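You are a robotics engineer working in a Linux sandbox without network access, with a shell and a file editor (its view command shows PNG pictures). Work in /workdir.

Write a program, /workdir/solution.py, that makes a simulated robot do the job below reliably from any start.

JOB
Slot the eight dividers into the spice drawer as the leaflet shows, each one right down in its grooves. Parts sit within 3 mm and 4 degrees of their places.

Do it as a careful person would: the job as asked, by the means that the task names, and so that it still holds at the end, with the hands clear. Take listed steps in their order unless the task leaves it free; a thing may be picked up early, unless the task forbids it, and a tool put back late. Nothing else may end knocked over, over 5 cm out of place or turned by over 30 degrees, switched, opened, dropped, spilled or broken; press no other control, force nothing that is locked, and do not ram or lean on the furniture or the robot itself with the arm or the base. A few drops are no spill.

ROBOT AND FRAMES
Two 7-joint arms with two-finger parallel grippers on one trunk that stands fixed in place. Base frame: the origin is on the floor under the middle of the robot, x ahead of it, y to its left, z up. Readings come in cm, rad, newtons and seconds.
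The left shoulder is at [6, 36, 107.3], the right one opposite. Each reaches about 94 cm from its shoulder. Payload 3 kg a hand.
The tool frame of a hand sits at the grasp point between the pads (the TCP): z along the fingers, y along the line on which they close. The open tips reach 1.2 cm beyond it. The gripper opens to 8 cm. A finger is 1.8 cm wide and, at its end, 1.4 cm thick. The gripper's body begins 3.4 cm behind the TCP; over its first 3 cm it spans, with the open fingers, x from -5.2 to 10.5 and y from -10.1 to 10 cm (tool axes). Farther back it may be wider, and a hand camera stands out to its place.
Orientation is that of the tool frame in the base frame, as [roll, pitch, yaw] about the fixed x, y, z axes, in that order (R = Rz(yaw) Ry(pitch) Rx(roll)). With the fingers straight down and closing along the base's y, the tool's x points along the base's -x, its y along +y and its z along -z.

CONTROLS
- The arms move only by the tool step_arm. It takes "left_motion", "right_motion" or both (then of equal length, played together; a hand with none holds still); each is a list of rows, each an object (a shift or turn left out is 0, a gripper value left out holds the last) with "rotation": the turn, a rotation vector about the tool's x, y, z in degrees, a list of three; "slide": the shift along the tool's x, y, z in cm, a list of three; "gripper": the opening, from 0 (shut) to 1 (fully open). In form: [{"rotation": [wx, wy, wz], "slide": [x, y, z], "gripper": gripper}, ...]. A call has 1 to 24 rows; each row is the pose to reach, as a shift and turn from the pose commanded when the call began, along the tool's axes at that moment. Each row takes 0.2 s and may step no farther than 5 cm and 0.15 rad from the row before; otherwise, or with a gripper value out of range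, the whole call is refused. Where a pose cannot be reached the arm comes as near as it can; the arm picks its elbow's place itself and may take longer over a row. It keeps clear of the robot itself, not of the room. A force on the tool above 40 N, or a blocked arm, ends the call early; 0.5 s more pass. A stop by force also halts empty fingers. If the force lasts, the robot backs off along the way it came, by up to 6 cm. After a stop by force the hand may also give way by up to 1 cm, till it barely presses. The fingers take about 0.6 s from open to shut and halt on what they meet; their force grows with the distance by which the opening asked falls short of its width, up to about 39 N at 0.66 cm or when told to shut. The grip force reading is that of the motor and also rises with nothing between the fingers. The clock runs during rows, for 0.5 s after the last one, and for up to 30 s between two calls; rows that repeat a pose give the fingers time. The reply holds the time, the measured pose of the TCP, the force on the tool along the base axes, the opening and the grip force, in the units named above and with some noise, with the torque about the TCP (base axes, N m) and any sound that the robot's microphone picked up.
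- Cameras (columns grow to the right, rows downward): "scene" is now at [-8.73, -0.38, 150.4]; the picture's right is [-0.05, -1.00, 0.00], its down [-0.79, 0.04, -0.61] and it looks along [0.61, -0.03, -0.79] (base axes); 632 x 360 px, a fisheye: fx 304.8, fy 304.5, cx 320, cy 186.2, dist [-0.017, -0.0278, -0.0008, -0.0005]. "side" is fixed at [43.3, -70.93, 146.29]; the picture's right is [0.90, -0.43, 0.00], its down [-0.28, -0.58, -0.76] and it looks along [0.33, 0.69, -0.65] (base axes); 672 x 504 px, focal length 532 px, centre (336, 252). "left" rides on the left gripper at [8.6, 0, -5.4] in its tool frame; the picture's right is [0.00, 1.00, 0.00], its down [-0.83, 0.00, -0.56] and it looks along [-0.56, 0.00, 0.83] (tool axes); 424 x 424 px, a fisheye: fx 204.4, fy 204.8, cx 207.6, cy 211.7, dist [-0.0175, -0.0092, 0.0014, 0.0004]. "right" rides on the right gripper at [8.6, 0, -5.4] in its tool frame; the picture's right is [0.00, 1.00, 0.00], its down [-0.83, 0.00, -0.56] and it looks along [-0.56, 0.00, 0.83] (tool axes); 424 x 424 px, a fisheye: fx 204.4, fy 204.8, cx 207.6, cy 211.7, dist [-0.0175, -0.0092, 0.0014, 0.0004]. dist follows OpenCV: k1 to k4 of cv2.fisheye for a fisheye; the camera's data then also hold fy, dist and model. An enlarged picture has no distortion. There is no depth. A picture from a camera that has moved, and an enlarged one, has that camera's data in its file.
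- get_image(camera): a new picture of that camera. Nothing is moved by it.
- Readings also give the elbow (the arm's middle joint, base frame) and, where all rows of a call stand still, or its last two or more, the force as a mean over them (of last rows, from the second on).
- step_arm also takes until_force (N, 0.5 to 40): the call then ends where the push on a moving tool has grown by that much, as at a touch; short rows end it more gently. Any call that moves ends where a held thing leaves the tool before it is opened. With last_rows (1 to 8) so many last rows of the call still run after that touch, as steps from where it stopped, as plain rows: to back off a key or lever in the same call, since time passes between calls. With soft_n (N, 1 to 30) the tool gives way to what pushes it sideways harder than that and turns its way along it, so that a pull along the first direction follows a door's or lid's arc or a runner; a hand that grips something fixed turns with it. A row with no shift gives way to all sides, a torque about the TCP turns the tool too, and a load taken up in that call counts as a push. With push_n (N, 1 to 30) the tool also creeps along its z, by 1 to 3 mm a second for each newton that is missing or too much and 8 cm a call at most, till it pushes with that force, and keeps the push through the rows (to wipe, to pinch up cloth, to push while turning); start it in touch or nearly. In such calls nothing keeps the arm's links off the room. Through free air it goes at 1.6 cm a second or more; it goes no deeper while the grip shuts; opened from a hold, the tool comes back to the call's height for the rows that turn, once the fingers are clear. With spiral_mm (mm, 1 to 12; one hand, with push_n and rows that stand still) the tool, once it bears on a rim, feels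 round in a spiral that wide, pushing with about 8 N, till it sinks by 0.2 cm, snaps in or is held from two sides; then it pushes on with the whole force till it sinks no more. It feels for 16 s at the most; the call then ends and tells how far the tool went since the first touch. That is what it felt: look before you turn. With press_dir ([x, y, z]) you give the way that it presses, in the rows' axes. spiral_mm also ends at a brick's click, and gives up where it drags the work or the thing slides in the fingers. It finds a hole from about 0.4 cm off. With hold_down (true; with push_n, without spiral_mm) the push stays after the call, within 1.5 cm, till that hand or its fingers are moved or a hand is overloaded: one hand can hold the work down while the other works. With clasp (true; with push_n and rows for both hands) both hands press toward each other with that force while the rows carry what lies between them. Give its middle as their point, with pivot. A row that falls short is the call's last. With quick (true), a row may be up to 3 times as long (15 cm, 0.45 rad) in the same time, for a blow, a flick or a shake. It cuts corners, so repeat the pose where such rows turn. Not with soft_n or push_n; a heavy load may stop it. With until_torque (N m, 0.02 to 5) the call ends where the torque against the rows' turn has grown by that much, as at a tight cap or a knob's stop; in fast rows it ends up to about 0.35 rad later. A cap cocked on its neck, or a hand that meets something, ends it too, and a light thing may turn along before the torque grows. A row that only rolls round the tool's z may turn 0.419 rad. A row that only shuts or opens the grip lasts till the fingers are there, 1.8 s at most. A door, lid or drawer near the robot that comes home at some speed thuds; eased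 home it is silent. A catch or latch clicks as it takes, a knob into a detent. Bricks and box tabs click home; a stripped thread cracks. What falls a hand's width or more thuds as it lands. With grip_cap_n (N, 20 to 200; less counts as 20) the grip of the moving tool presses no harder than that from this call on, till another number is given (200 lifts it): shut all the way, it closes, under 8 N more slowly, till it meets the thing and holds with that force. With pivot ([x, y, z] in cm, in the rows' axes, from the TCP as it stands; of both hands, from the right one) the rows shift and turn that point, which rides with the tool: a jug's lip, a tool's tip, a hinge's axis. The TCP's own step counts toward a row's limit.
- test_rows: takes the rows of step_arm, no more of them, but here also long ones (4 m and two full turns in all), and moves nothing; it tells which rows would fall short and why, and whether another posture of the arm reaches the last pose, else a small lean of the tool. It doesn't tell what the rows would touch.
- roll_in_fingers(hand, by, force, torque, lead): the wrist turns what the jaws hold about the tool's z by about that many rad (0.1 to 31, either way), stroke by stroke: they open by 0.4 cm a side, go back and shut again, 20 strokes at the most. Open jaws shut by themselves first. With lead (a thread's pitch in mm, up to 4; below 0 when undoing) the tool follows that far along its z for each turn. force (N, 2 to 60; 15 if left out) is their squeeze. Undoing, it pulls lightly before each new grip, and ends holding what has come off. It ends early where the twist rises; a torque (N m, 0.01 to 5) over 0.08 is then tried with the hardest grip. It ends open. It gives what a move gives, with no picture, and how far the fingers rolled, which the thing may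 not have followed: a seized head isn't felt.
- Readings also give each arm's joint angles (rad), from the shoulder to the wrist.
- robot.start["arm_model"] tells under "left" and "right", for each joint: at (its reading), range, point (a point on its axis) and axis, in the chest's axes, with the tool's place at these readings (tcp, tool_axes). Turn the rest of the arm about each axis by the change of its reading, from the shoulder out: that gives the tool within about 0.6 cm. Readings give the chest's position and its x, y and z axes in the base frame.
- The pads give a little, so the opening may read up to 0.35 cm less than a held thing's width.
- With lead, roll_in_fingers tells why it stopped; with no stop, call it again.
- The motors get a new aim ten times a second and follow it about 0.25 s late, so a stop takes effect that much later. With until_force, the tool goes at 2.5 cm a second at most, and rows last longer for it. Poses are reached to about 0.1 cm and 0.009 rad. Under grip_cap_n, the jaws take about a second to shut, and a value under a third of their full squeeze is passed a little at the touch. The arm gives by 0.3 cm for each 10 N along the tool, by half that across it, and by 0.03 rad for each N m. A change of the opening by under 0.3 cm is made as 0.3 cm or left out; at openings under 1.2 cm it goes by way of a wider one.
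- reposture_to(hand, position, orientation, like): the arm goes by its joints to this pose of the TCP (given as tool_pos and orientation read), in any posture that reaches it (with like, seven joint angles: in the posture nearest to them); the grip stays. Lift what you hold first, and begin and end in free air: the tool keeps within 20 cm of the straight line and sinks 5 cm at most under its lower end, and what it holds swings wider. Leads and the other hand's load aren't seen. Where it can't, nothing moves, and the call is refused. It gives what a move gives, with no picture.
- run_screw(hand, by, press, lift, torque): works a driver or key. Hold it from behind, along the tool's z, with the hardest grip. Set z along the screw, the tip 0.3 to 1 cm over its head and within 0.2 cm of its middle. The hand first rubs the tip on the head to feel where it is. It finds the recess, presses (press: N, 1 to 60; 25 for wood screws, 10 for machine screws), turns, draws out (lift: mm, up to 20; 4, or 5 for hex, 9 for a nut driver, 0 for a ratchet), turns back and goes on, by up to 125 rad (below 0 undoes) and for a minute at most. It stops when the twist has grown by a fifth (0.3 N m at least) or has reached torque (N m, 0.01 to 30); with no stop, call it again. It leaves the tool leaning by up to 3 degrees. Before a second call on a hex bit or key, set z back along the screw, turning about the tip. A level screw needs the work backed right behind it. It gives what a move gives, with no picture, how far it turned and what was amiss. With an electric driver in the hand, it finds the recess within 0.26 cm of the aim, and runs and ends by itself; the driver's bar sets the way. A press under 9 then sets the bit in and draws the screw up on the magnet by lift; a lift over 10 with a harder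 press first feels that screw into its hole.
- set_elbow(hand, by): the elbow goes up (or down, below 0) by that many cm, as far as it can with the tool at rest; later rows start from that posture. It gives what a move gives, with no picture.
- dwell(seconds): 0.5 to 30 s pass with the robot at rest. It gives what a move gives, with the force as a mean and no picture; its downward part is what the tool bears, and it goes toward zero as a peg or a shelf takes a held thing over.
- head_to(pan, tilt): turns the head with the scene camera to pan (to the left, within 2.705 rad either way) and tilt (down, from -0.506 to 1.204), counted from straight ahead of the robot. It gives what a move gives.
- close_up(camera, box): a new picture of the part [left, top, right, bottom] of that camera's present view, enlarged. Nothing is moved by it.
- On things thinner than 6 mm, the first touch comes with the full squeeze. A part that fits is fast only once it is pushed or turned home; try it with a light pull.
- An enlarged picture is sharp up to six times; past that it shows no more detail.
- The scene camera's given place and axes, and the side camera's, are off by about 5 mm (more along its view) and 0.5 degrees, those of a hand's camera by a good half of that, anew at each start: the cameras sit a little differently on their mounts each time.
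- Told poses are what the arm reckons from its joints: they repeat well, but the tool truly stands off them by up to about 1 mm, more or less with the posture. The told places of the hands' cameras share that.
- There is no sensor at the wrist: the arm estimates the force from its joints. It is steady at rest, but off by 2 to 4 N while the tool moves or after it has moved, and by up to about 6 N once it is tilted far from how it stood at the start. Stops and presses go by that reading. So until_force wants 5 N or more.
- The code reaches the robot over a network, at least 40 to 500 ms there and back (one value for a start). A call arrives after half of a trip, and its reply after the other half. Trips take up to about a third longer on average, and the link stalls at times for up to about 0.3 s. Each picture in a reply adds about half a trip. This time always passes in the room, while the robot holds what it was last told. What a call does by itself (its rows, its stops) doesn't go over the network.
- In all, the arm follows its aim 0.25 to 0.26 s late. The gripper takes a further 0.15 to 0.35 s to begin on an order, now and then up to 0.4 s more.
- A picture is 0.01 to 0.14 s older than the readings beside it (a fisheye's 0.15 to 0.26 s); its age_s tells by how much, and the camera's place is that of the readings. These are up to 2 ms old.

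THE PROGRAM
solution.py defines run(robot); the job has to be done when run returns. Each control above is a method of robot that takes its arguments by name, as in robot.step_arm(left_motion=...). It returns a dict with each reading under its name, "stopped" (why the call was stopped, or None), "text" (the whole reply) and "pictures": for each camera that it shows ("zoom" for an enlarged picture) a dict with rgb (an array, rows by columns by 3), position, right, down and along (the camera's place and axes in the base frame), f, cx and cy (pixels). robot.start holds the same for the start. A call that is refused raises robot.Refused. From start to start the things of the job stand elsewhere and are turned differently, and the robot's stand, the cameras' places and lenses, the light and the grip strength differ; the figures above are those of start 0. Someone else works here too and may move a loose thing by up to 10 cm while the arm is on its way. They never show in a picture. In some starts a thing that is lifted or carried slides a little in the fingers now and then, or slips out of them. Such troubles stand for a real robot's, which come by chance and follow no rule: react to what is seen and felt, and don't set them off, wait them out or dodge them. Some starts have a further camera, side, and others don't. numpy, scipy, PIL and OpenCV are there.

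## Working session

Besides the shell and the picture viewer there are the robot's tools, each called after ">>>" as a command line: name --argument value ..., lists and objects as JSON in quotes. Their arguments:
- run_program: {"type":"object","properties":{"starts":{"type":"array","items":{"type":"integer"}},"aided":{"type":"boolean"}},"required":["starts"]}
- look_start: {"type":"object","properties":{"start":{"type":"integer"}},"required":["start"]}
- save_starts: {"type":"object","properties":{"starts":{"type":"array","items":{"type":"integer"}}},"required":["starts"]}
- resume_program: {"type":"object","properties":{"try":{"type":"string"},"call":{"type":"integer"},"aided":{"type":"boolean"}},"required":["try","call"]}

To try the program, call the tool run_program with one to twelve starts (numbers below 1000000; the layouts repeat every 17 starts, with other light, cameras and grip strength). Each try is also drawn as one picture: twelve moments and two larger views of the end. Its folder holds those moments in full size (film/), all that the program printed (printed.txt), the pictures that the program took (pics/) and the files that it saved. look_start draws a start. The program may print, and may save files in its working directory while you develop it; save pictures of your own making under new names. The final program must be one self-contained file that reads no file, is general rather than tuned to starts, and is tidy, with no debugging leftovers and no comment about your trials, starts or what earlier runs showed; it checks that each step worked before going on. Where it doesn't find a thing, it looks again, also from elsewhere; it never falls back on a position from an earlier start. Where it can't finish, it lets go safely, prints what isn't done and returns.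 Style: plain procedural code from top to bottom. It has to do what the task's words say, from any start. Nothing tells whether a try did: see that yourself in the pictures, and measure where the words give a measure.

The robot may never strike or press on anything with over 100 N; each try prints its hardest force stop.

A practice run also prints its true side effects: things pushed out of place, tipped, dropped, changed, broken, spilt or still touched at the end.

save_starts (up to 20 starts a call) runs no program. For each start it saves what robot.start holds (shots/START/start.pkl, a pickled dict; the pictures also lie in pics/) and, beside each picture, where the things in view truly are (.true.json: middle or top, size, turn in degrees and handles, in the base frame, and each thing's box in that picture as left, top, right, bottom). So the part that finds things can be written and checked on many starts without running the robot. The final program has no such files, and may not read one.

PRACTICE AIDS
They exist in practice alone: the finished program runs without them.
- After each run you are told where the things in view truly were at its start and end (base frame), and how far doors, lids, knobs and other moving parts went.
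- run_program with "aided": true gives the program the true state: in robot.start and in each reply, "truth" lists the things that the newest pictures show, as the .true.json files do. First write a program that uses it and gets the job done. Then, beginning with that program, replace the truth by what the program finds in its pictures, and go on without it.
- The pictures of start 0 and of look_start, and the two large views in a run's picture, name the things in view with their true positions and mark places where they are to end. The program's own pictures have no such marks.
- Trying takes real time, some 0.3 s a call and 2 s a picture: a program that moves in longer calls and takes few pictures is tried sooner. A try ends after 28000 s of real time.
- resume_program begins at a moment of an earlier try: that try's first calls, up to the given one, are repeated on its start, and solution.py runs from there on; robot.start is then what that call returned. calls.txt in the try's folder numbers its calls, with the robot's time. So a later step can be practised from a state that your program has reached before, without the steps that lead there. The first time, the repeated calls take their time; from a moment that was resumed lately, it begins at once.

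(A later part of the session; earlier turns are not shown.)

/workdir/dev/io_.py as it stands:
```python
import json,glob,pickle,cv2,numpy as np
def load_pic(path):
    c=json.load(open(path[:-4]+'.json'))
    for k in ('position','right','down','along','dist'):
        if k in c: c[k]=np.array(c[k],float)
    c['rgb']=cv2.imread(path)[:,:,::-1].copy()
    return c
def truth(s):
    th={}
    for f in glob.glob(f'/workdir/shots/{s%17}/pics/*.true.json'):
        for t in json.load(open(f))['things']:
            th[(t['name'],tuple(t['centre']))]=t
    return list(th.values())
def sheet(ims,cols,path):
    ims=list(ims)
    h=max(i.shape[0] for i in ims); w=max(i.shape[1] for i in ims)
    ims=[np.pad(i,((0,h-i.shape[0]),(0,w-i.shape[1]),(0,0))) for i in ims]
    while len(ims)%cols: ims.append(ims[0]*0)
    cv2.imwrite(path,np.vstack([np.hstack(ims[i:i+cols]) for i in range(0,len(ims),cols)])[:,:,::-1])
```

```bash
cd /workdir && python3 dev/drops.py 023 | cut -c1-720
```

```text
== 023_start1
   long | D(73.95 27.37 L1.4 [76.1, 26.9, 74.8 y-11.0 t103] W0,0 G-5.6,1.3,4 | !fallen long divider L1.45 [64.3, 28.7, 74.7 y-11.0 t102] W654,200 c0.88 m0.65 S0.05
   long | D(77.29 38.70 L1.27 [81.3, 52.1, 74.8 y-10.0 t103] W7,7 c0.75 m0.72 S0.04
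   cross UNWIND | D(64.01 -11.40 L1.29 [70.6, -15.9, 75.3 y5.0 t116] W0,0 G-6.1,0.9,9 | !fallen cross divider L1.54 [64.3, -21.9, 74.3 y29.0 t90] W55,55 c0.84 m0.8 S0.04
   cross | D(66.68 -14.34 L0.87 [72.6, -16.1, 76.5 y21.0 t0] W63,63 c0.92 S0.08
   cross | D(65.52 -7.51 L1.49 [71.8, -15.8, 74.9 y5.0 t94] W0,0 G-6.5,0.8,10 | !fallen cross divider L1.64 [65.1, -21.2, 74.3 y27.0 t90] W16,16 c0.9 m0.72 S0.04
   cross | D(71.52 -30.91 L1.7 [79.8, -35.1, 76.8 y34.0 t90] W228,200 c0.88 | !it was sent m0.87 UNWIND S0.1
   short | D(77.17 11.38 L1.43 [76.9, 15.3, 80.2 y-36.0 t91] W49,22 c0.87 m0.73 S0.15
   short | !it should stand L0.96 [81.4, 41.2, 77.4 y1.0 t8] W74,74 c0.9 | D(76.15 30.52 L1.61 [78.9, 34.5, 76.8 y-23.0 t90] W30,14 c0.88 m0.7 | !the drawer's floor | !the drawer's floor | !the drawer's floor L0.86 [69.0, 4.7, 81.5 y177.0 t9] W188,188 UNWIND c0.9 | !it had been | !the drawer's floor | !the drawer's floor L0.65 [74.0, 5.0, 81.1 y172.0 t32] W116,116 c0.54 S0.1 | All eight dividers are down in
== 023_start10
   cross | D(74.51 -15.93 L1.07 [81.4, -18.9, 76.5 y-1.0 t0] W69,69 c0.88 | !of the fingers L1.07 [81.3, -18.8, 76.5 y-1.0 t0] W64,64 c0.9 S0.05
   cross | D(76.23 -24.97 L0.98 [83.8, -29.7, 77.4 y-1.0 t0] W76,76 c0.83 | !of the fingers L1.08 [83.5, -29.5, 77.4 y-2.0 t0] W77,77 c0.89 S0.08
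   cross | D(72.87 -21.12 L1.02 [81.0, -27.0, 78.1 y0.0 t8] W143,143 c0.83 S0.07
   cross | D(67.76 -18.05 L1.64 [76.2, -20.9, 74.3 y-3.0 t90] W0,0 G-3.2,0.8,16 | !fallen cross divider L1.57 [62.8, -23.0, 74.3 y10.0 t90] W354,200 c0.8 m0.74 S0.1
   short | D(78.09 17.98 L0.84 [81.2, 20.9, 78.2 y-1.0 t90] W49,49 c0.78 m0.68 S0.09
   short | D(71.99 26.63 L1.5 [69.6, 31.3, 76.0 y58.0 t102] W69,29 c0.89 m0.85 S0.08 | All eight dividers are down in
== 023_start11
   long | D(66.89 14.75 L0.92 [69.9, 19.4, 82.5 y43.0 t0] W250,200 c0.91 S0.07
   long | D(71.39 18.36 L1.5 [73.3, 25.1, 80.2 y36.0 t88] W626,200 c0.88 m0.87 S0.02
   cross | D(61.46 -15.00 L1.47 [67.7, -18.6, 74.3 y-1.0 t90] W4,4 c0.98 m0.82 | !the drawer's floor S0.06
   cross | D(63.06 -23.01 L0.97 [69.5, -25.8, 76.5 y19.0 t0] W134,134 c0.95 S0.06
   cross | D(62.33 -19.59 L0.93 [69.8, -20.8, 76.5 y10.0 t0] W108,108 c0.87 S0.08
   cross UNWIND | D(64.16 -30.49 L1.57 [71.3, -27.9, 74.3 y22.0 t90] W0,0 G-6.9,1.3,21 | !fallen cross divider L1.67 [60.8, -28.0, 74.3 y22.0 t90] W28,28 c0.89 m0.81 UNWIND S0.11
   short | !it should stand L0.96 [79.0, 27.1, 77.4 y12.0 t8] W76,76 c0.92 | D(75.51 15.07 L1.6 [85.6, 22.5, 74.3 y-166.0 t90] W0,0 R5.2,7.4 | !fallen short divider L1.55 W0,0 R8.0,8.0 S0.05
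   short L1.59 [85.6, 22.5, 74.3 y-166.0 t90] W0,0 R8.0,8.0 | !not be taken L1.72 W0,0 R8.0,8.0 | !not be taken L1.56 W0,0 R8.0,8.0 | !not be taken L1.53 W0,0 R8.0,8.0 | !not be taken L1.73 W0,0 R8.0,8.0 | !not be taken L1.58 W0,0 R8.0,8.0 | !not be taken L1.58 W0,0 R8.0,8.0 | !not be taken L1.72 W0,0 R8.0,8.0 | !not be taken L1.54 W0,0 R8.0,8.0 | !not be taken L1.75 W0,0 R8.0,8.0 | !not be taken L1.54 W0,0 R8.0,8.0 | !not be taken | Stopped: the fallen short divi
== 023_start12
   short | D(79.82 20.22 L1.77 [89.8, 28.8, 74.3 y180.0 t90] W0,0 R5.9,5.9 S0.13
   short L1.78 [89.8, 28.8, 74.3 y180.0 t90] W0,0 R5.9,5.9 | !not be taken L1.77 W0,0 R5.9,5.9 | !not be taken L1.77 W0,0 R5.9,5.9 | !not be taken L1.76 W0,0 R5.9,5.9 | !not be taken L1.77 W0,0 R5.9,5.9 | !not be taken L1.77 W0,0 R5.9,5.9 | !not be taken L1.76 W0,0 R5.9,5.9 | !not be taken L1.76 W0,0 R5.9,5.9 | !not be taken L1.77 W0,0 R5.9,5.9 | !not be taken L1.77 W0,0 R5.9,5.9 | !not be taken L1.76 W0,0 R5.9,5.9 | !not be taken | Stopped: the fallen short divi
== 023_start4
   long | D(67.95 17.70 L1.75 [73.4, 12.7, 80.3 y-48.0 t90] W294,200 c0.87 m0.83 S0.05
   long | D(74.42 28.40 L1.36 [80.5, 23.9, 75.6 y-19.0 t126] W0,0 R-1.3,7.4 | !fallen long divider L1.44 W0,0 R8.0,8.0 | !not be taken L1.45 W0,0 R8.0,8.0 | !not be taken L1.44 W0,0 R8.0,8.0 | !not be taken L1.43 W0,0 R8.0,8.0 | !not be taken L1.41 W0,0 R8.0,8.0 | !not be taken L1.39 W0,0 R8.0,8.0 | !not be taken L1.45 W0,0 R8.0,8.0 | !not be taken L1.43 W0,0 R8.0,8.0 | !not be taken L1.42 W0,0 R8.0,8.0 | !not be taken | Stopped: the fallen long divid
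== 023_start5
   cross | D(73.24 -17.32 L1.63 [81.4, -20.3, 76.8 y-10.0 t90] W246,200 c0.87 m0.84 S0.14
   cross | D(69.06 -15.76 L1.67 [75.2, -19.3, 76.4 y-11.0 t91] W249,200 c0.86 m0.85 S0.1
   short | D(77.74 10.50 L0.97 [77.8, 15.0, 79.0 y-16.0 t76] W58,58 c0.81 m0.82 | !the drawer's floor S0.15
   short | D(73.04 28.61 L1.3 [77.0, 29.7, 76.3 y61.0 t106] W77,59 c0.85 m0.83 S0.15 | All eight dividers are down in
== 023_start6
   long | !the drawer's floor S0.05
   short | D(78.50 4.58 L1.29 [80.0, 6.8, 80.2 y2.0 t90] W16,0 | !not be taken L1.19 W14,6 c0.83 m0.87 UNWIND | !brought into reach | !brought into reach | !brought into reach L0.78 [73.3, 9.9, 77.3 y-3.0 t0] W0,0 | !not be taken L0.76 [73.7, -2.2, 81.5 y176.0 t9] W125,125 c0.73 | !it had been | !it had been | !it had been L0.8 [72.4, -5.1, 78.6 y-55.0 t90] W127,127 c0.52 | !round the divider L0.7 W21,21 c0.41 m0.76 | !the drawer's floor | Stopped: the divider stops sho
== 023_start9
   long | !of the fingers L0.88 [79.7, 41.8, 77.4 y-2.0 t0] W71,71 c0.85 | !of the fingers L0.86 W71,71 c0.86 S0.05
   cross | D(65.67 -8.13 L1.63 [74.4, -16.0, 74.3 y-7.0 t90] W4,4 c0.91 m0.83 S0.05
   cross | D(66.94 -22.58 L1.7 [74.4, -28.7, 76.8 y-8.0 t90] W554,200 c0.86 | !of the fingers L1.65 [72.3, -29.0, 76.8 y-5.0 t90] W776,200 c0.8 m0.85 UNWIND S0.12
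   short | D(78.32 25.54 L1.51 [79.1, 31.0, 74.3 y12.0 t90] W0,0 G-5.8,-2.7,10 | !fallen short divider L1.44 [65.1, 32.1, 74.3 y-3.0 t90] W0,0 G-2.9,0.6,18 | !fallen short divider L1.6 [63.1, 34.1, 74.3 y-21.0 t90] W7,3 c0.88 m0.77 S0.11
   short | D(78.69 42.48 L1.21 [78.8, 45.2, 77.0 y-2.0 t51] W2,2 c0.89 | !of the fingers L1.41 [82.9, 45.0, 77.0 y3.0 t89] W149,121 c0.83 m0.79 S0.11 | All eight dividers are down in
```

```bash
cd /workdir && cat dev/plan.py dev/td.py dev/h.py
```

```text
# top view of the last state of loose parts
from lset import *
def topview(scene,edge,extra=(),title=''):
    grid=plan_grid((40,105),(-60,60),TABLE,0.2); ch=heights(scene,edge,grid)
    im=np.clip((ch-TABLE)*25+70,0,255).astype(np.uint8); im=cv2.cvtColor(im,cv2.COLOR_GRAY2RGB)
    px=lambda p:(np.stack([(p[...,1]+60)/0.2,(p[...,0]-40)/0.2],-1)).astype(np.int32)
    for item,pose,col in extra:
        cv2.polylines(im,[cv2.convexHull(px(corners_of(item,pose)))],True,col,1)
    for y in (36,-36): cv2.circle(im,tuple(px(np.array([6.,y])).tolist()),int(78/.2),(0,120,255),1)
    im=im[::-1,::-1].copy(); cv2.putText(im,title,(4,16),0,0.55,(255,255,0),1); return im
if __name__=='__main__':
    ims=[]
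    for a in sys.argv[1:]:
        f=sorted(glob.glob(f'/workdir/runs/{a}*closer.pkl' if a.endswith('c') else f'/workdir/runs/{a}*loose.pkl' if '/' in a else f'/workdir/runs/{a}/*loose.pkl'))[-1]
        N=pickle.load(open(f,'rb')); p=N['group'][0]
        ims.append(topview(N['scene'],edge_of(f.split('/')[-2]+'/x'),[(p,p['pose'],(255,0,0))],f[14:]))
    sheet(ims,2,'/workdir/view/a.png')
# offline: drag planning on recorded loose cases
from plan import *
def mkjob(name,scene,part):
    k=[i for i,t in enumerate(scene) if t['kind']=='stand']
    home=true_poses(int(name.split('/')[0].split('start')[1]))[0]
    return {'drawer':scene[:k[0]],'stands':[scene[k[0]:k[1]],scene[k[1]:]],'held':None,'loose':[part],'home':home,'edge':edge_of(name),'chance':np.random.default_rng(0),'mishaps':0,'shoulder':{'left':np.array([6,36,107.3]),'right':np.array([6,-36,107.3])}}
if __name__=='__main__':
  ims=[]
  for name,pics,part,scene,t in cases(sys.argv[1:],most=1):
    if t['centre'][2]>75.6 or abs(t['tilt']-90)>25: continue
    part['pose']=frame(*t['centre'],t['yaw'],0,t['tilt'])@frame(z=2.5)
    alt=frame(*t['centre'],t['yaw'],0,-t['tilt'])@frame(z=2.5)
    if agreement(pics,[dict(part,pose=alt)],scene+[dict(part,pose=alt)])>agreement(pics,[part],scene+[part]): part['pose']=alt
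    job=mkjob(name,scene,part); t0=time.time(); p0=part['pose']
    w=drag_way(job,part,scene); extra=[(part,p0,(255,0,0))]; s=''
    if w:
        hand,a,b=w; part['pose']=frame(*centre_of(part)[:2],0)@frame(z=74.3)@frame(yaw=yaw_of(p0),roll=90*np.sign(p0[2,1]))@frame(z=2.5); part['pose']=b@inv(a)@part['pose']
        extra+=[(part,part['pose'],(0,255,0)),(make_hand(None,6),a,(255,255,0))]
        slot=[x for x in LEAFLET if x[0]==part['kind']][0]
        s='%s lean %.0f ways %d'%(hand,np.degrees(np.arccos(-a[2,2])),len(pick_up_ways(job,part,slot,everything(job))))
    print(name,t['centre'],t['tilt'],s,'%.1fs'%(time.time()-t0))
    ims.append(topview(scene,job['edge'],extra,name+' '+s))
  sheet(ims,3,'/workdir/view/a.png')
import sys,time,glob,re; sys.path.insert(0,'/workdir/dev')
from io_ import *
_src=''.join(open(f).read() for f in sorted(glob.glob('/workdir/src/*.py')))
log=print
exec(compile('\n'.join('' if l.rstrip().endswith('# DBG') else l for l in _src.split('\n')),'src','exec'))
def aspic(c):
    c=dict(c); T=np.eye(4); T[:3,:3]=np.column_stack([c['right'],c['down'],c['along']]); T[:3,3]=c['position']
    c['eye']=T; c['rgb']=c['rgb'].astype(np.float32); c['hands']=[]; return c
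def draw(pic,group,scene,scale=2):
    im=cv2.resize(pic['rgb'].clip(0,255).astype(np.uint8),None,fx=scale,fy=scale,interpolation=cv2.INTER_CUBIC)
    for _,m in outlines([pic],group,scene):
        m=find_edges(pic,m,2); ok=(m['weight']>0)&(abs(m['off'])<np.hypot(m['size'],.02)); cl=norm(m['change'],axis=1)>1.5
        for p,k,c in zip(m['pixel'],ok,cl):
            cv2.circle(im,tuple(((p+.5)*scale*8-4).astype(int)),8,(0,255,0) if k else (255,0,0) if c else (0,0,255),-1,cv2.LINE_AA,3)
    return im
def true_poses(s):
    T=truth(s); D=[t for t in T if t['name']=='spice drawer'][0]
    d=frame(*D['centre'][:2],TABLE,D['yaw'])@frame(y=1.9)
    out=[d]
    for names in (('long divider','short divider'),('cross divider',)):
        ts=[t for t in T if t['name'] in names]
        out.append(frame(*np.mean([t['centre'][:2] for t in ts],0),TABLE,ts[0]['yaw']-90))
    return out
EDGE=[58.5,58,53,55,54,56.5,61,60,59,59,55,53,60,50.5,52,58,52]
def groups():
    D=make_drawer(); D['pose']=np.eye(4); out=[[D]]
    for kinds,half,blocks in ((('long','short')*2,11.3,(-8.4,-2.2,2.2,8.4)),(('cross',)*4,11,(-7,7))):
        S=make_stand(half,blocks); S['pose']=np.eye(4); g=[S]
        for k,x in zip(kinds,LANES):
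            p=make_divider(k); p['pose']=frame(x,0,5.9,-90); g.append(p)
        out.append(g)
    return out
```

```bash
cd /workdir && grep -n -A400 "===== ('short'" runs/023_start6/log.txt | grep -v "  move\|tried\|flips\|  grip" | cut -c1-260 | head -120
```

```text
300:===== ('short', np.float64(5.6), 6.9, -90) 400.5
302-locate stand (80.52 33.65 73.97 | -92.46 -0.10 0.04) 0.73 [ 0.02  0.06 -0.03  0.08 -0.17  0.16]
305-part short 0.85 [-0.06 -0.03 -0.   -0.41  0.1   0.35]
307-locate stand (80.51 33.67 73.99 | -92.40 -0.05 0.01) 0.79 [-0.02 -0.02 -0.01  0.02 -0.1   0.1 ]
316-DROPPED at (78.50 4.58 88.02 | 0.09 -13.92 -0.21)
317-TROUBLE injected drop
320-Trying again: injected drop.
349-loose short 1.29 (79.85 6.67 80.29 | -177.94 2.04 -87.65) [([80.0, 6.8, 80.2], 2.0, 90)]
350-pick_up_way 16 0 []
351-TROUBLE the short divider that fell into the drawer could not be taken
352-Trying again: the short divider that fell into the drawer could not be taken.
383-loose short 1.19 (79.86 6.66 80.19 | -177.85 1.69 -91.17) [([80.0, 6.8, 80.2], 2.0, 90)]
384-pick_up_way 14 6 [(np.float64(-15.0), 'left', '(3.70 -1.02 -2.50 | -180.00 0.00 90.00)', '(0.00 0.00 0.00 | 0.00 0.00 0.00)')]
388-closer 0.83 [-0.02  0.03 -0.05  0.58  0.34 -1.04]
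401-meeting 0.87 [-0.09 -0.11  0.04  5.01 -1.38  0.1 ]
413-spot (72.83 -1.38 74.00 | -94.45 0.00 0.00) [-100.5] 286 now [-103.1]
416-unwind left [-1.525, -0.661, 1.141, 2.269, 0.627, 1.251, -0.703]
418-locate drawer (72.86 3.57 74.00 | -89.43 -0.03 -0.05) 0.88 [ 0.05  0.02 -0.   -0.09 -0.06  0.02]
426-locate drawer (72.95 -1.20 73.96 | -93.91 0.00 0.05) 0.91 [ 0.02  0.03 -0.04  0.08  0.    0.2 ]
427-spot (72.95 -1.20 74.00 | -93.91 0.00 0.00) [-100.7] 275 now [-100.7]
429-locate drawer (72.95 -1.20 73.95 | -93.95 -0.01 -0.06) 0.87 [-0.   -0.   -0.05 -0.1  -0.03 -0.06]
437-locate drawer (72.97 -1.28 73.96 | -93.95 0.01 0.03) 0.9 [ 0.08  0.02 -0.04  0.05  0.02 -0.01]
438-spot (72.97 -1.28 74.00 | -93.95 0.00 0.00) [-100.7] 269 now [-100.7]
440-locate drawer (72.91 -1.25 73.98 | -93.98 0.02 0.02) 0.87 [-0.03 -0.06 -0.02  0.03  0.03 -0.05]
448-locate drawer (72.96 -1.28 73.93 | -93.95 0.04 0.03) 0.92 [ 0.    0.06 -0.07  0.05  0.07  0.26]
449-spot (72.96 -1.28 74.00 | -93.95 0.00 0.00) [-100.7] 271 now [-100.7]
451-locate drawer (72.98 -1.27 73.96 | -93.98 -0.02 -0.04) 0.87 [-0.01  0.01 -0.04 -0.07 -0.04 -0.05]
459-locate drawer (72.97 -1.35 73.97 | -93.94 0.02 0.04) 0.9 [ 0.1   0.   -0.03  0.06  0.04  0.07]
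460-TROUBLE the drawer could not be brought into reach
461-Trying again: the drawer could not be brought into reach.
462-spot (72.97 -1.35 74.00 | -93.94 0.00 0.00) [-100.7] 265 now [-100.7]
464-locate drawer (72.88 -1.32 74.01 | -93.96 0.01 -0.08) 0.87 [-0.03 -0.1   0.01 -0.14  0.02 -0.04]
472-locate drawer (72.89 -1.34 73.93 | -93.74 0.03 0.01) 0.91 [ 0.04 -0.01 -0.07  0.02  0.05  0.19]
473-spot (72.89 -1.34 74.00 | -93.74 0.00 0.00) [-100.7] 269 now [-100.7]
475-locate drawer (72.83 -1.30 74.01 | -93.77 0.02 -0.06) 0.85 [-0.03 -0.06  0.01 -0.11  0.03 -0.05]
483-locate drawer (72.83 -1.31 73.95 | -93.53 0.04 0.04) 0.92 [ 0.01 -0.01 -0.05  0.07  0.07  0.42]
484-spot (72.83 -1.31 74.00 | -93.53 0.00 0.00) [-100.6] 276 now [-100.6]
486-locate drawer (72.77 -1.32 73.99 | -93.55 0.02 0.02) 0.86 [ 0.01 -0.06 -0.01  0.03  0.04 -0.04]
494-locate drawer (72.78 -1.29 73.96 | -93.52 0.04 0.05) 0.91 [-0.03  0.01 -0.04  0.08  0.08  0.06]
495-spot (72.78 -1.29 74.00 | -93.52 0.00 0.00) [-100.6] 276 now [-100.6]
497-locate drawer (72.74 -1.28 74.00 | -93.58 0.01 -0.07) 0.86 [-0.01 -0.04  0.   -0.13  0.01 -0.11]
505-locate drawer (72.76 -1.30 73.95 | -93.50 0.06 0.04) 0.91 [ 0.03  0.01 -0.05  0.06  0.1   0.04]
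506-TROUBLE the drawer could not be brought into reach
507-Trying again: the drawer could not be brought into reach.
508-spot (72.76 -1.30 74.00 | -93.50 0.00 0.00) [-100.6] 275 now [-100.6]
510-locate drawer (72.69 -1.27 74.00 | -93.55 0.01 -0.09) 0.87 [-0.02 -0.07 -0.   -0.16  0.02 -0.09]
518-locate drawer (72.71 -1.31 73.96 | -93.43 0.02 0.05) 0.92 [ 0.02  0.02 -0.04  0.1   0.04  0.21]
519-spot (72.71 -1.31 74.00 | -93.43 0.00 0.00) [-100.5] 275 now [-100.5]
521-locate drawer (72.67 -1.27 74.00 | -93.45 -0.00 -0.07) 0.87 [-0.03 -0.04  0.   -0.12 -0.01 -0.02]
529-locate drawer (72.63 -1.28 73.95 | -93.35 0.06 0.00) 0.92 [ 0.01 -0.03 -0.05  0.    0.1   0.16]
530-spot (72.63 -1.28 74.00 | -93.35 0.00 0.00) [-100.5] 279 now [-100.5]
532-locate drawer (72.62 -1.27 73.97 | -93.42 -0.03 -0.06) 0.88 [-0.01 -0.01 -0.03 -0.11 -0.05 -0.12]
540-locate drawer (72.61 -1.30 73.95 | -93.39 0.01 0.05) 0.9 [ 0.03 -0.03 -0.05  0.08  0.03 -0.05]
541-spot (72.61 -1.30 74.00 | -93.39 0.00 0.00) [-100.5] 278 now [-100.5]
543-locate drawer (72.62 -1.33 73.98 | -93.44 -0.02 -0.03) 0.88 [ 0.04  0.01 -0.02 -0.06 -0.04 -0.08]
551-locate drawer (72.65 -1.37 73.94 | -93.38 0.02 0.01) 0.9 [ 0.03  0.03 -0.06  0.01  0.03  0.1 ]
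552-TROUBLE the drawer could not be brought into reach
559-Trying again: the drawer could not be brought into reach.
588-loose short 0.78 (74.15 10.04 77.26 | -3.29 -0.28 -0.59) [([73.3, 9.9, 77.3], -3.0, 0)]
589-pick_up_way 0 0 []
590-TROUBLE the short divider that fell into the drawer could not be taken
591-Trying again: the short divider that fell into the drawer could not be taken.
622-loose short 0.76 (73.64 -2.29 81.55 | -3.78 9.34 0.72) [([73.7, -2.2, 81.5], 176.0, 9)]
623-pick_up_way 125 125 [(np.float64(10.6), 'right', '(0.00 0.00 -0.90 | -0.00 7.00 180.00)', '(0.00 0.00 0.00 | 0.00 0.00 14.00)')]
630-closer 0.73 [-0.03  0.11  0.16 -0.39 -1.02  1.39]
640-locate drawer (76.83 -4.97 74.04 | -91.41 -0.05 -0.06) 0.1 [ 3.35  4.38  0.04 -0.09 -0.1   3.43]
642-find drawer (75.53 -3.02 73.98 | -143.81 -0.25 1.04) 0.83
643-TROUBLE the drawer was not where it had been
644-Trying again: the drawer was not where it had been.
646-locate drawer (76.16 -4.40 74.01 | -143.44 0.54 0.24) 0.33 [0.31 1.49 0.01 0.42 0.94 0.64]
648-find drawer (75.52 -3.03 73.99 | -143.86 -0.28 1.06) 0.82
649-TROUBLE the drawer was not where it had been
650-Trying again: the drawer was not where it had been.
652-locate drawer (76.26 -4.46 73.83 | -143.44 0.25 0.10) 0.31 [ 0.25  1.6  -0.17  0.17  0.44  0.73]
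654-find drawer (75.54 -3.02 73.98 | -143.83 -0.26 1.06) 0.83
655-TROUBLE the drawer was not where it had been
661-Trying again: the drawer was not where it had been.
690-loose short 0.8 (72.33 -5.06 78.59 | 125.66 -39.36 90.11) [([72.4, -5.1, 78.6], -55.0, 90)]
691-pick_up_way 127 127 [(np.float64(7.9), 'left', '(2.80 0.83 -2.50 | -36.00 0.00 90.00)', '(0.00 0.00 0.00 | 0.00 0.00 0.00)')]
697-closer 0.52 [ 0.02  0.   -0.02  2.23  0.26  0.39]
700-TROUBLE the fingers did not get round the divider
```

```bash
cd /workdir && sed -n '389,415p;552,560p;623,640p' runs/023_start6/log.txt | cut -c1-230
```

```text
  move left (76.12 6.52 83.89 | -178.03 1.09 -0.84) err [-0.01  0.    0.02  0.    0.69 -0.17] [0.6, 0.6, 0.3] [-0.07, 0.0, 0.15] 6.6 0.0 J [0.  1.1 0.6] T 479.1 None 
  move left (76.17 6.57 81.09 | -178.03 1.09 -0.84) err [-0.02  0.01  0.02 -0.59 -0.01 -0.26] [-0.3, 0.4, 0.6] [0.05, 0.01, 0.19] 6.6 0.1 J [0.  1.1 0.6] T 481.0 None 
  move left (76.17 6.57 81.09 | -178.03 1.09 -0.84) err [-0.03  0.03 -0.1   0.31  0.19 -0.26] [-0.1, 0.2, 0.4] [0.14, 0.02, 0.17] 6.6 0.0 J [0.  1.1 0.6] T 481.8 None 
  grip left 4.86 43.1 [-0.1, 0.2, 0.5] None
  move left (76.16 6.54 87.90 | -177.88 1.20 -1.01) err [ 0.03  0.03  0.06  0.   -0.    0.  ] [0.0, 0.8, -1.2] [0.13, -0.18, 0.04] 4.86 42.8 J [0.  1.  0.6] T 485.3 None 
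  move left (70.08 2.56 95.03 | -177.88 1.20 -1.01) err [ 0.01 -0.18 -0.03  0.   -0.    0.  ] [-0.1, 1.9, 0.0] [-0.02, -0.23, 0.03] 4.86 42.8 J [-0.   0.8  0.7] T 487.1 None 
  move left (70.08 2.56 95.03 | 180.00 0.00 44.91) err [ 0.02  0.04  0.05  0.03 -0.49  0.21] [-0.2, 0.0, 0.8] [0.26, -0.22, 0.19] 4.86 43.5 J [-0.5  1.   1.1] T 489.5 None 
  move right (76.38 -10.66 106.70 | 179.92 -0.08 -44.91) err [-11.69  11.74 -12.55 -29.9   28.98 149.55] [-0.1, -0.3, 0.0] [-0.05, 0.01, 0.09] 4.01 0.0 J [ 0.5  0.1 -0.5] T 494.5 None 
  move right (76.38 -10.66 106.70 | 179.92 -0.08 -44.91) err [-0.04 -0.02 -0.01 -0.33 -0.14 -0.33] [-0.2, 0.8, -0.8] [-0.07, 0.02, -0.05] 4.01 0.2 J [ 0.4  0.6 -0.2] T 499.3 None 
  move right (76.38 -3.60 99.61 | 179.92 -0.08 -44.91) err [ 0.06 -0.05 -0.    0.27  0.57  0.38] [1.6, 0.4, 0.9] [-0.07, 0.05, 0.2] 4.01 0.1 J [ 0.4  0.7 -0.2] T 501.1 None 
   tried [0.61 0.57 0.19 0.22]
   flips [ 1.7 -1.7 -1.7 -1.3]
meeting 0.87 [-0.09 -0.11  0.04  5.01 -1.38  0.1 ]
  move right (76.50 -1.32 97.50 | -179.78 -0.61 -42.18) err [-0.    0.03 -0.02  0.34 -0.45 -0.  ] [0.4, 0.6, -0.2] [-0.06, 0.02, 0.02] 2.21 0.0 J [ 0.5  0.8 -0.2] T 503.3 None 
  move right (76.47 0.56 95.43 | -179.78 -0.61 -42.18) err [ 0.03 -0.02  0.07 -0.26  0.07 -0.48] [1.1, 0.3, 0.4] [-0.02, 0.11, 0.14] 2.21 0.0 J [ 0.5  0.8 -0.2] T 505.2 None 
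  move right (76.47 0.56 95.43 | -179.78 -0.61 -42.18) err [ 0.05  0.   -0.06 -0.25  0.15  0.66] [0.0, 0.1, 0.6] [-0.05, 0.14, -0.05] 2.21 0.1 J [ 0.5  0.8 -0.2] T 506.0 None 
  move right (76.47 0.56 95.43 | -179.78 -0.61 -42.18) err [-0.05 -0.    0.01 -0.36 -0.44 -0.29] [0.6, 0.3, 0.2] [0.04, 0.08, 0.03] 2.21 0.1 J [ 0.5  0.8 -0.2] T 506.8 None 
  move right (76.47 0.56 95.43 | -179.78 -0.61 -42.18) err [-0.05  0.04  0.01  0.75  0.97 -0.08] [0.8, 0.6, -0.3] [-0.04, 0.08, 0.04] 2.21 0.3 J [ 0.5  0.8 -0.2] T 507.6 None 
  grip right 0.58 43.3 [0.6, 0.7, 0.3] None
  grip left 6.09 0.1 [-1.0, 0.3, 1.3] None
  move left (70.12 6.03 98.55 | 179.71 0.00 45.07) err [ 0.01  0.04 -0.01 -0.1   0.14 -0.14] [0.4, -0.3, 0.4] [0.16, -0.38, 0.05] 6.09 0.1 J [-0.7  1.   1.2] T 511.4 None 
  move left (70.15 13.10 105.65 | 179.83 0.00 45.13) err [ 0.03  0.01 -0.02  0.   -0.    0.  ] [1.1, -0.4, 1.9] [0.29, -0.16, -0.12] 6.09 0.1 J [-0.9  0.9  1.3] T 512.8 None 
  move left (52.00 46.00 108.00 | 0.00 0.00 0.00) err [ -8.83 -15.86   1.16  30.7  -28.42 149.49] [-0.2, 1.3, -0.6] [0.11, -0.27, 0.22] 6.09 0.1 J [-1.4  0.1  1.4] T 517.9 None 
  move left (52.00 46.00 108.00 | 0.00 0.00 0.00) err [-0.02  0.05 -0.13 -0.36 -0.2   0.86] [0.3, 0.6, 0.9] [0.13, 0.05, -0.11] 6.09 0.2 J [-1.5 -0.7  1.1] T 522.9 None 
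spot (72.83 -1.38 74.00 | -94.45 0.00 0.00) [-100.5] 286 now [-103.1]
  move right (52.00 -46.00 108.00 | 0.00 0.00 0.00) err [ -11.4    21.67    5.76  -28.45  -24.48 -144.89] [1.4, 0.3, -0.6] [0.04, 0.36, -0.04] 0.58 42.5 J [ 0.7  0.2 -0.7] T 528.0 None 
  move right (52.00 -46.00 108.00 | 0.00 0.00 0.00) err [ 0.06  0.   -0.06  0.04  0.    0.16] [-0.2, -0.6, -0.5] [0.01, -0.01, -0.05] 0.58 43.2 J [ 0.5 -0.3 -0.7] T 532.5 None 
TROUBLE the drawer could not be brought into reach
  move left (52.00 46.00 108.00 | 0.00 0.00 0.00) err [ 0.09  0.01  0.09  0.36 -0.   -0.36] [-0.5, -0.4, 0.3] [0.18, -0.19, 0.2] 3.2 0.1 J [ 0.3 -0.3 -0.5] T 738.9 None 
  move right (70.80 -2.33 90.00 | -0.09 0.00 0.00) err [ 1.03 -2.88 -1.16  0.04  0.2  -0.22] [0.2, 0.2, 0.1] [-0.15, -0.22, 0.06] 0.54 43.0 J [ 0.7  0.7 -0.4] T 758.6 None 
  move right (70.80 -2.33 90.00 | -0.09 0.00 0.00) err [ 0.08  0.02 -0.03  0.06  0.    0.9 ] [-0.5, -0.9, 0.8] [0.03, -0.28, 0.16] 0.54 43.7 J [ 0.7  0.8 -0.3] T 760.5 None 
  move right (70.72 -2.31 76.00 | -0.61 0.00 -0.03) err [-0.12  0.05 -8.04  0.   -0.    0.  ] [-0.5, -1.3, 0.4] [0.07, -0.07, 0.1] 0.54 43.1 J [ 0.7  0.9 -0.3] T 764.4 stopped in row 11 (right hand): the force on the tool changed 
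  grip right 1.73 0.0 [-0.6, -1.0, 0.1] None
  move right (70.83 -2.26 89.03 | -0.61 0.00 -0.03) err [ 0.04 -0.02  0.    0.   -0.    0.  ] [1.3, -0.3, 0.5] [-0.03, -0.01, 0.0] 1.73 0.1 J [ 0.7  0.8 -0.3] T 767.0 None 
Trying again: the drawer could not be brought into reach.
  move right (67.77 0.34 96.00 | -36.33 0.00 0.00) err [-0.02  0.   -0.01 -0.46 -0.2   0.15] [0.6, -1.3, -0.4] [0.17, -0.03, -0.11] 2.86 0.1 J [ 0.9  0.7 -0.5] T 769.4 None 
pick_up_way 125 125 [(np.float64(10.6), 'right', '(0.00 0.00 -0.90 | -0.00 7.00 180.00)', '(0.00 0.00 0.00 | 0.00 0.00 14.00)')]
  move left (52.00 46.00 108.00 | 0.00 0.00 0.00) err [-5.36 -7.81  2.77  0.32 -0.43 68.56] [-0.2, -0.1, -0.7] [0.08, -0.01, 0.19] 2.79 0.0 J [-0.2 -0.1  0.1] T 825.3 None 
  move left (52.00 46.00 108.00 | 0.00 0.00 0.00) err [-0.07  0.06  0.01  0.16  0.2  -0.16] [0.3, 0.7, 0.3] [0.02, -0.23, -0.06] 2.79 0.0 J [-0.3 -0.2  0.1] T 827.5 None 
  move right (75.68 -4.22 89.62 | 176.31 -16.34 -14.74) err [ -9.12  14.04  -7.92  -2.95  14.5  109.09] [0.4, -0.6, -0.1] [-0.04, 0.08, 0.01] 2.86 0.0 J [ 0.2  0.4 -0. ] T 832.5 None 
  move right (75.68 -4.22 89.62 | 176.31 -16.34 -14.74) err [ 0.   -0.06  0.   -0.05 -0.19  0.8 ] [-0.8, 0.6, -0.9] [-0.07, -0.02, 0.19] 2.86 0.1 J [0.2 1.1 0.2] T 835.7 None 
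  move right (75.68 -4.22 89.62 | 176.31 -16.34 -14.74) err [-0.05  0.01 -0.03  0.62  0.29 -0.52] [-0.3, -0.3, -0.4] [-0.04, 0.05, 0.09] 2.86 0.1 J [0.2 1.1 0.2] T 836.9 None 
   flips [ 2.4 -0.2  0.1  0.1]
closer 0.73 [-0.03  0.11  0.16 -0.39 -1.02  1.39]
  move right (74.61 -2.97 85.89 | 177.10 -15.74 -14.63) err [ 0.07 -0.02  0.01 -0.43  0.04 -0.18] [0.2, -0.9, -0.6] [0.04, -0.05, 0.11] 2.24 0.1 J [0.2 1.1 0.2] T 838.2 None 
  move right (73.91 -2.22 83.28 | 177.10 -15.74 -14.63) err [-0.06  0.01 -0.07  0.37 -0.06 -0.55] [0.1, -0.4, 0.4] [-0.06, 0.06, 0.1] 2.24 0.1 J [0.2 1.1 0.2] T 840.1 None 
  move right (73.91 -2.22 83.28 | 177.10 -15.74 -14.63) err [-0.01 -0.03  0.06 -0.21  0.23  0.57] [0.4, -0.6, 0.2] [0.04, 0.05, 0.08] 2.24 0.1 J [0.3 1.1 0.2] T 840.9 None 
  move right (73.91 -2.22 83.28 | 177.10 -15.74 -14.63) err [-0.02  0.09  0.05 -0.43  0.04 -0.18] [0.1, -0.3, 1.1] [0.02, -0.07, 0.11] 2.24 0.2 J [0.3 1.1 0.2] T 841.6 None 
  move right (73.91 -2.22 83.28 | 177.10 -15.74 -14.63) err [ 0.05 -0.04 -0.05  0.27 -0.06 -0.55] [-0.6, -0.2, 0.3] [-0.03, -0.04, -0.05] 2.24 0.2 J [0.2 1.1 0.2] T 842.4 None 
  grip right 0.54 43.3 [-0.5, -5.0, 0.4] None
  move right (74.05 -2.52 88.60 | 176.91 -15.70 -14.42) err [-0.04 -0.35  0.06  0.76 -0.41 -0.39] [-0.9, -1.2, -15.4] [-0.11, -0.15, 0.04] 0.54 42.9 J [0.2 1.  0.3] T 845.8 None 
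  move right (79.06 -7.36 87.95 | -3.38 -6.94 0.02) err [   2.18    1.92   -0.57  -19.57    7.02 -125.2 ] [-0.3, 0.5, -1.6] [-0.13, -0.08, -0.02] 0.51 43.3 J [ 0.5  0.9 -0.2] T 850.8 None 
  move right (79.06 -7.36 87.95 | -3.38 -6.94 0.02) err [-0.01  0.    0.04  0.72 -0.09  0.26] [-0.9, -0.1, -1.0] [-0.09, -0.22, 0.06] 0.51 43.0 J [ 0.7  1.  -0.5] T 855.8 None 
locate drawer (76.83 -4.97 74.04 | -91.41 -0.05 -0.06) 0.1 [ 3.35  4.38  0.04 -0.09 -0.1   3.43]
```

```bash
cd /workdir && export OMP_NUM_THREADS=1 && python3 dev/plan.py 023_start11 023_start12 023_start4 023_start6/n1
```

```text
(no output)
```

View /workdir/view/a.png

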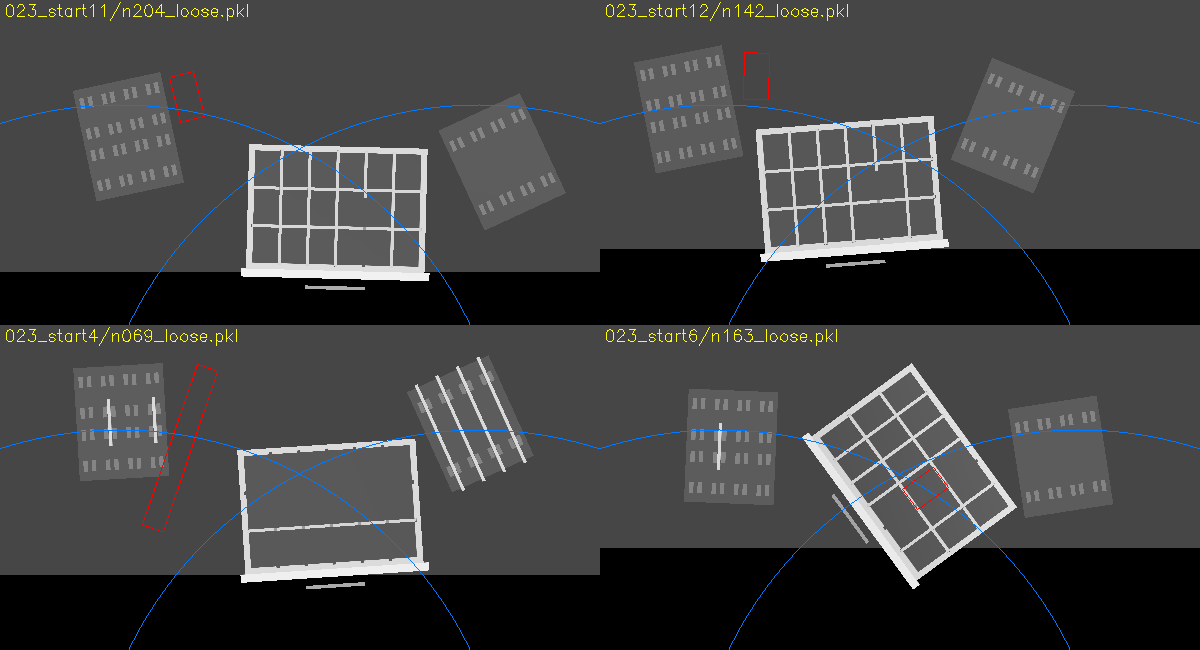

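```bash
cd /workdir && grep -n -B14 -A22 "stops short" runs/023_start6/log.txt | head -40 | grep -v tried | cut -c1-215
```

```text
96-held long 0.83 [ 0.05 -0.03  0.   -0.01  0.36  0.13] in drawer (-0.01 3.84 11.53 | -179.83 0.14 0.10)
97-  move left (76.53 12.17 82.45 | -89.25 -0.66 0.01) err [ 0.2   0.02 -0.06 -0.04 -1.64 -0.11] [1.3, 3.9, 1.7] [-0.61, 0.04, 0.02] 0.58 42.7 J [0.1 0.9 0.3] T 156.1 None 
98-locate drawer (72.78 3.71 74.00 | -89.29 0.07 -0.03) 0.87 [ 0.05 -0.   -0.   -0.05  0.13 -0.01]
100-held long 0.85 [-0.03  0.    0.18 -0.    2.2  -0.05] in drawer (-0.25 3.81 9.77 | -179.96 2.25 -0.08)
101-  move left (76.53 12.17 78.57 | -89.23 0.64 -0.05) err [ 0.26  0.06 -1.97 -0.44 -2.72 -0.07] [1.3, 0.6, -1.0] [-0.13, 0.06, 0.14] 0.58 42.9 J [0.1 1.  0.3] T 159.8 stopped in row 8 (left hand): the force on the
102-  move left (76.59 12.41 80.24 | -89.19 -0.92 0.21) err [-0.03  0.01 -0.23 -0.2  -0.    0.2 ] [0.9, 1.5, 2.5] [-0.02, 0.07, 0.09] 0.58 42.5 J [0.1 1.  0.3] T 161.9 None 
103-  move left (76.53 12.17 78.57 | -89.23 0.64 -0.05) err [ 0.23  0.07 -1.9  -0.74 -2.73  0.12] [2.0, 1.1, 0.2] [-0.09, 0.04, 0.13] 0.58 43.4 J [0.1 1.  0.3] T 163.0 stopped in row 3 (left hand): the force on the 
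104-  move left (76.60 12.38 80.17 | -89.30 -0.92 0.38) err [-0.01  0.03 -0.31  0.62  0.2   0.2 ] [-1.8, 2.8, 5.1] [-0.27, 0.09, 0.08] 0.58 43.1 J [0.1 1.  0.3] T 165.1 None 
105-  move left (76.53 12.17 78.57 | -89.23 0.64 -0.05) err [ 0.23  0.11 -1.9  -0.24 -2.32  0.13] [1.7, 1.1, -1.2] [-0.33, 0.02, 0.1] 0.58 43.1 J [0.1 1.  0.3] T 166.3 stopped in row 3 (left hand): the force on the 
106-  move left (76.64 12.38 80.17 | -89.30 -0.69 0.09) err [-0.    0.   -0.31 -0.2   0.5   0.2 ] [-2.1, 2.0, 4.9] [-0.44, 0.01, 0.07] 0.58 43.0 J [0.1 1.  0.3] T 168.3 None 
107-  move left (76.53 12.17 78.57 | -89.23 0.64 -0.05) err [ 0.23  0.12 -1.9  -0.24 -1.62  0.13] [1.1, 0.8, -0.6] [-0.26, 0.05, 0.07] 0.58 43.4 J [0.1 1.  0.3] T 169.6 stopped in row 3 (left hand): the force on the
108-  move left (76.65 12.38 80.17 | -89.30 -0.29 0.09) err [ 0.01  0.   -0.32 -0.4   0.5  -0.4 ] [-1.1, -0.2, 4.8] [-0.43, 0.0, -0.06] 0.58 43.5 J [0.1 1.  0.3] T 171.5 None 
109-down (-0.23 3.94 7.52 | -179.85 0.64 -0.37)
110:TROUBLE the divider stops short of the drawer's floor
111-  move left (76.65 12.39 87.93 | -89.07 0.11 0.32) err [ 0.03  0.04  0.31  0.5   0.8  -0.1 ] [0.1, -0.3, -0.6] [0.17, -0.08, -0.12] 0.58 43.0 J [0.1 0.9 0.3] T 174.2 None 
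112:Trying again: the divider stops short of the drawer's floor.
113-  move left (76.54 12.16 87.87 | -89.23 0.64 -0.05) err [ 0.03  0.   -0.   -0.13 -0.12 -0.37] [0.4, -0.4, -1.0] [0.21, -0.04, -0.02] 0.58 42.9 J [0.1 0.9 0.3] T 175.4 None 
114-locate drawer (72.84 3.64 74.01 | -89.27 -0.03 0.07) 0.83 [ 0.07  0.06  0.01  0.12 -0.06  0.03]
116-held long 0.88 [ 0.13 -0.03  0.91  0.05 11.97  0.17] in drawer (-0.20 3.83 15.70 | -179.71 6.82 0.05)
117-  move left (76.56 12.15 85.37 | -89.29 7.40 0.08) err [-0.08  0.    0.    0.18 -0.51  0.21] [1.1, 0.6, -0.8] [-0.07, 0.05, 0.11] 0.58 42.8 J [0.2 0.9 0.2] T 178.3 None 
118-  move left (76.56 12.15 84.67 | -89.29 7.40 0.08) err [ 0.03  0.03 -0.01  0.06  0.29  0.21] [1.1, 0.5, -1.1] [-0.01, 0.14, 0.03] 0.58 42.8 J [0.2 0.9 0.2] T 179.7 None 
119-locate drawer (72.83 3.67 73.99 | -89.29 0.03 0.07) 0.86 [-0.03 -0.01 -0.01  0.12  0.05 -0.03]
121-held long 0.91 [ 0.03 -0.02  0.06 -0.04  0.23  0.37] in drawer (-0.03 3.84 11.57 | -179.89 0.03 0.02)
122-  move left (76.57 12.14 82.51 | -89.53 7.59 0.06) err [ 0.12  0.    0.01  0.07 -0.15 -0.19] [-0.3, 3.3, -0.1] [0.01, 0.03, -0.04] 0.58 43.3 J [0.2 1.  0.2] T 183.7 None 
123-locate drawer (72.82 3.65 73.96 | -89.32 0.03 -0.01) 0.84 [ 0.02 -0.01 -0.04 -0.02  0.04 -0.04]
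125-held long 0.95 [-0.02 -0.03  0.2   0.02  1.69 -0.05] in drawer (-0.13 3.85 9.66 | -179.89 1.05 -0.04)
126-  move left (76.53 12.15 78.52 | -89.53 8.55 -0.01) err [ 0.07  0.05 -0.51 -0.05 -0.93 -0.11] [0.0, 3.1, -0.2] [-0.28, -0.04, 0.23] 0.58 43.3 J [0.2 1.  0.2] T 188.4 stopped in row 13 (left hand): the force on t
127-  move left (76.58 12.15 78.73 | -89.47 8.02 0.02) err [ 0.04 -0.01 -0.3  -0.12 -0.   -0.  ] [-0.6, 5.1, 4.7] [-0.39, -0.01, 0.15] 0.58 43.2 J [0.2 1.  0.2] T 190.4 None 
128-  move left (76.53 12.15 78.52 | -89.53 8.55 -0.01) err [ 0.07  0.04 -0.52 -0.38 -0.83 -0.01] [0.6, 1.6, -1.1] [-0.08, -0.01, 0.16] 0.58 43.2 J [0.2 1.  0.2] T 191.6 stopped in row 3 (left hand): the force on th
129-  move left (76.57 12.15 78.74 | -89.53 8.08 0.21) err [ 0.04  0.01 -0.3  -0.    0.    0.  ] [-2.0, 2.0, 5.0] [-0.05, 0.04, 0.16] 0.58 43.3 J [0.2 1.  0.2] T 193.7 None 
130-  move left (76.53 12.15 78.52 | -89.53 8.55 -0.01) err [ 0.07  0.05 -0.52 -0.38 -0.83 -0.01] [-0.1, 1.1, -0.3] [-0.1, 0.01, 0.2] 0.58 42.7 J [0.2 1.  0.2] T 194.8 stopped in row 3 (left hand): the force on the 
131-  move left (76.58 12.15 78.74 | -89.53 8.08 0.21) err [ 0.04  0.01 -0.3  -0.    0.    0.  ] [-1.8, 2.1, 4.8] [-0.12, 0.06, 0.17] 0.58 42.7 J [0.2 1.  0.2] T 196.8 None 
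132-  move left (76.53 12.15 78.52 | -89.53 8.55 -0.01) err [ 0.07  0.07 -0.52 -0.2  -0.83  0.09] [0.4, 1.1, -1.2] [-0.07, -0.01, 0.18] 0.58 42.9 J [0.2 1.  0.2] T 197.9 stopped in row 3 (left hand): the force on th
133-  move left (76.60 12.15 78.74 | -89.59 8.08 0.09) err [ 0.04  0.01 -0.3  -0.2  -0.   -0.  ] [-1.7, 2.0, 4.2] [-0.08, 0.08, 0.17] 0.58 43.7 J [0.2 1.  0.2] T 199.9 None 
134-down (-0.00 3.86 6.09 | 179.91 0.48 -0.22)
--
```

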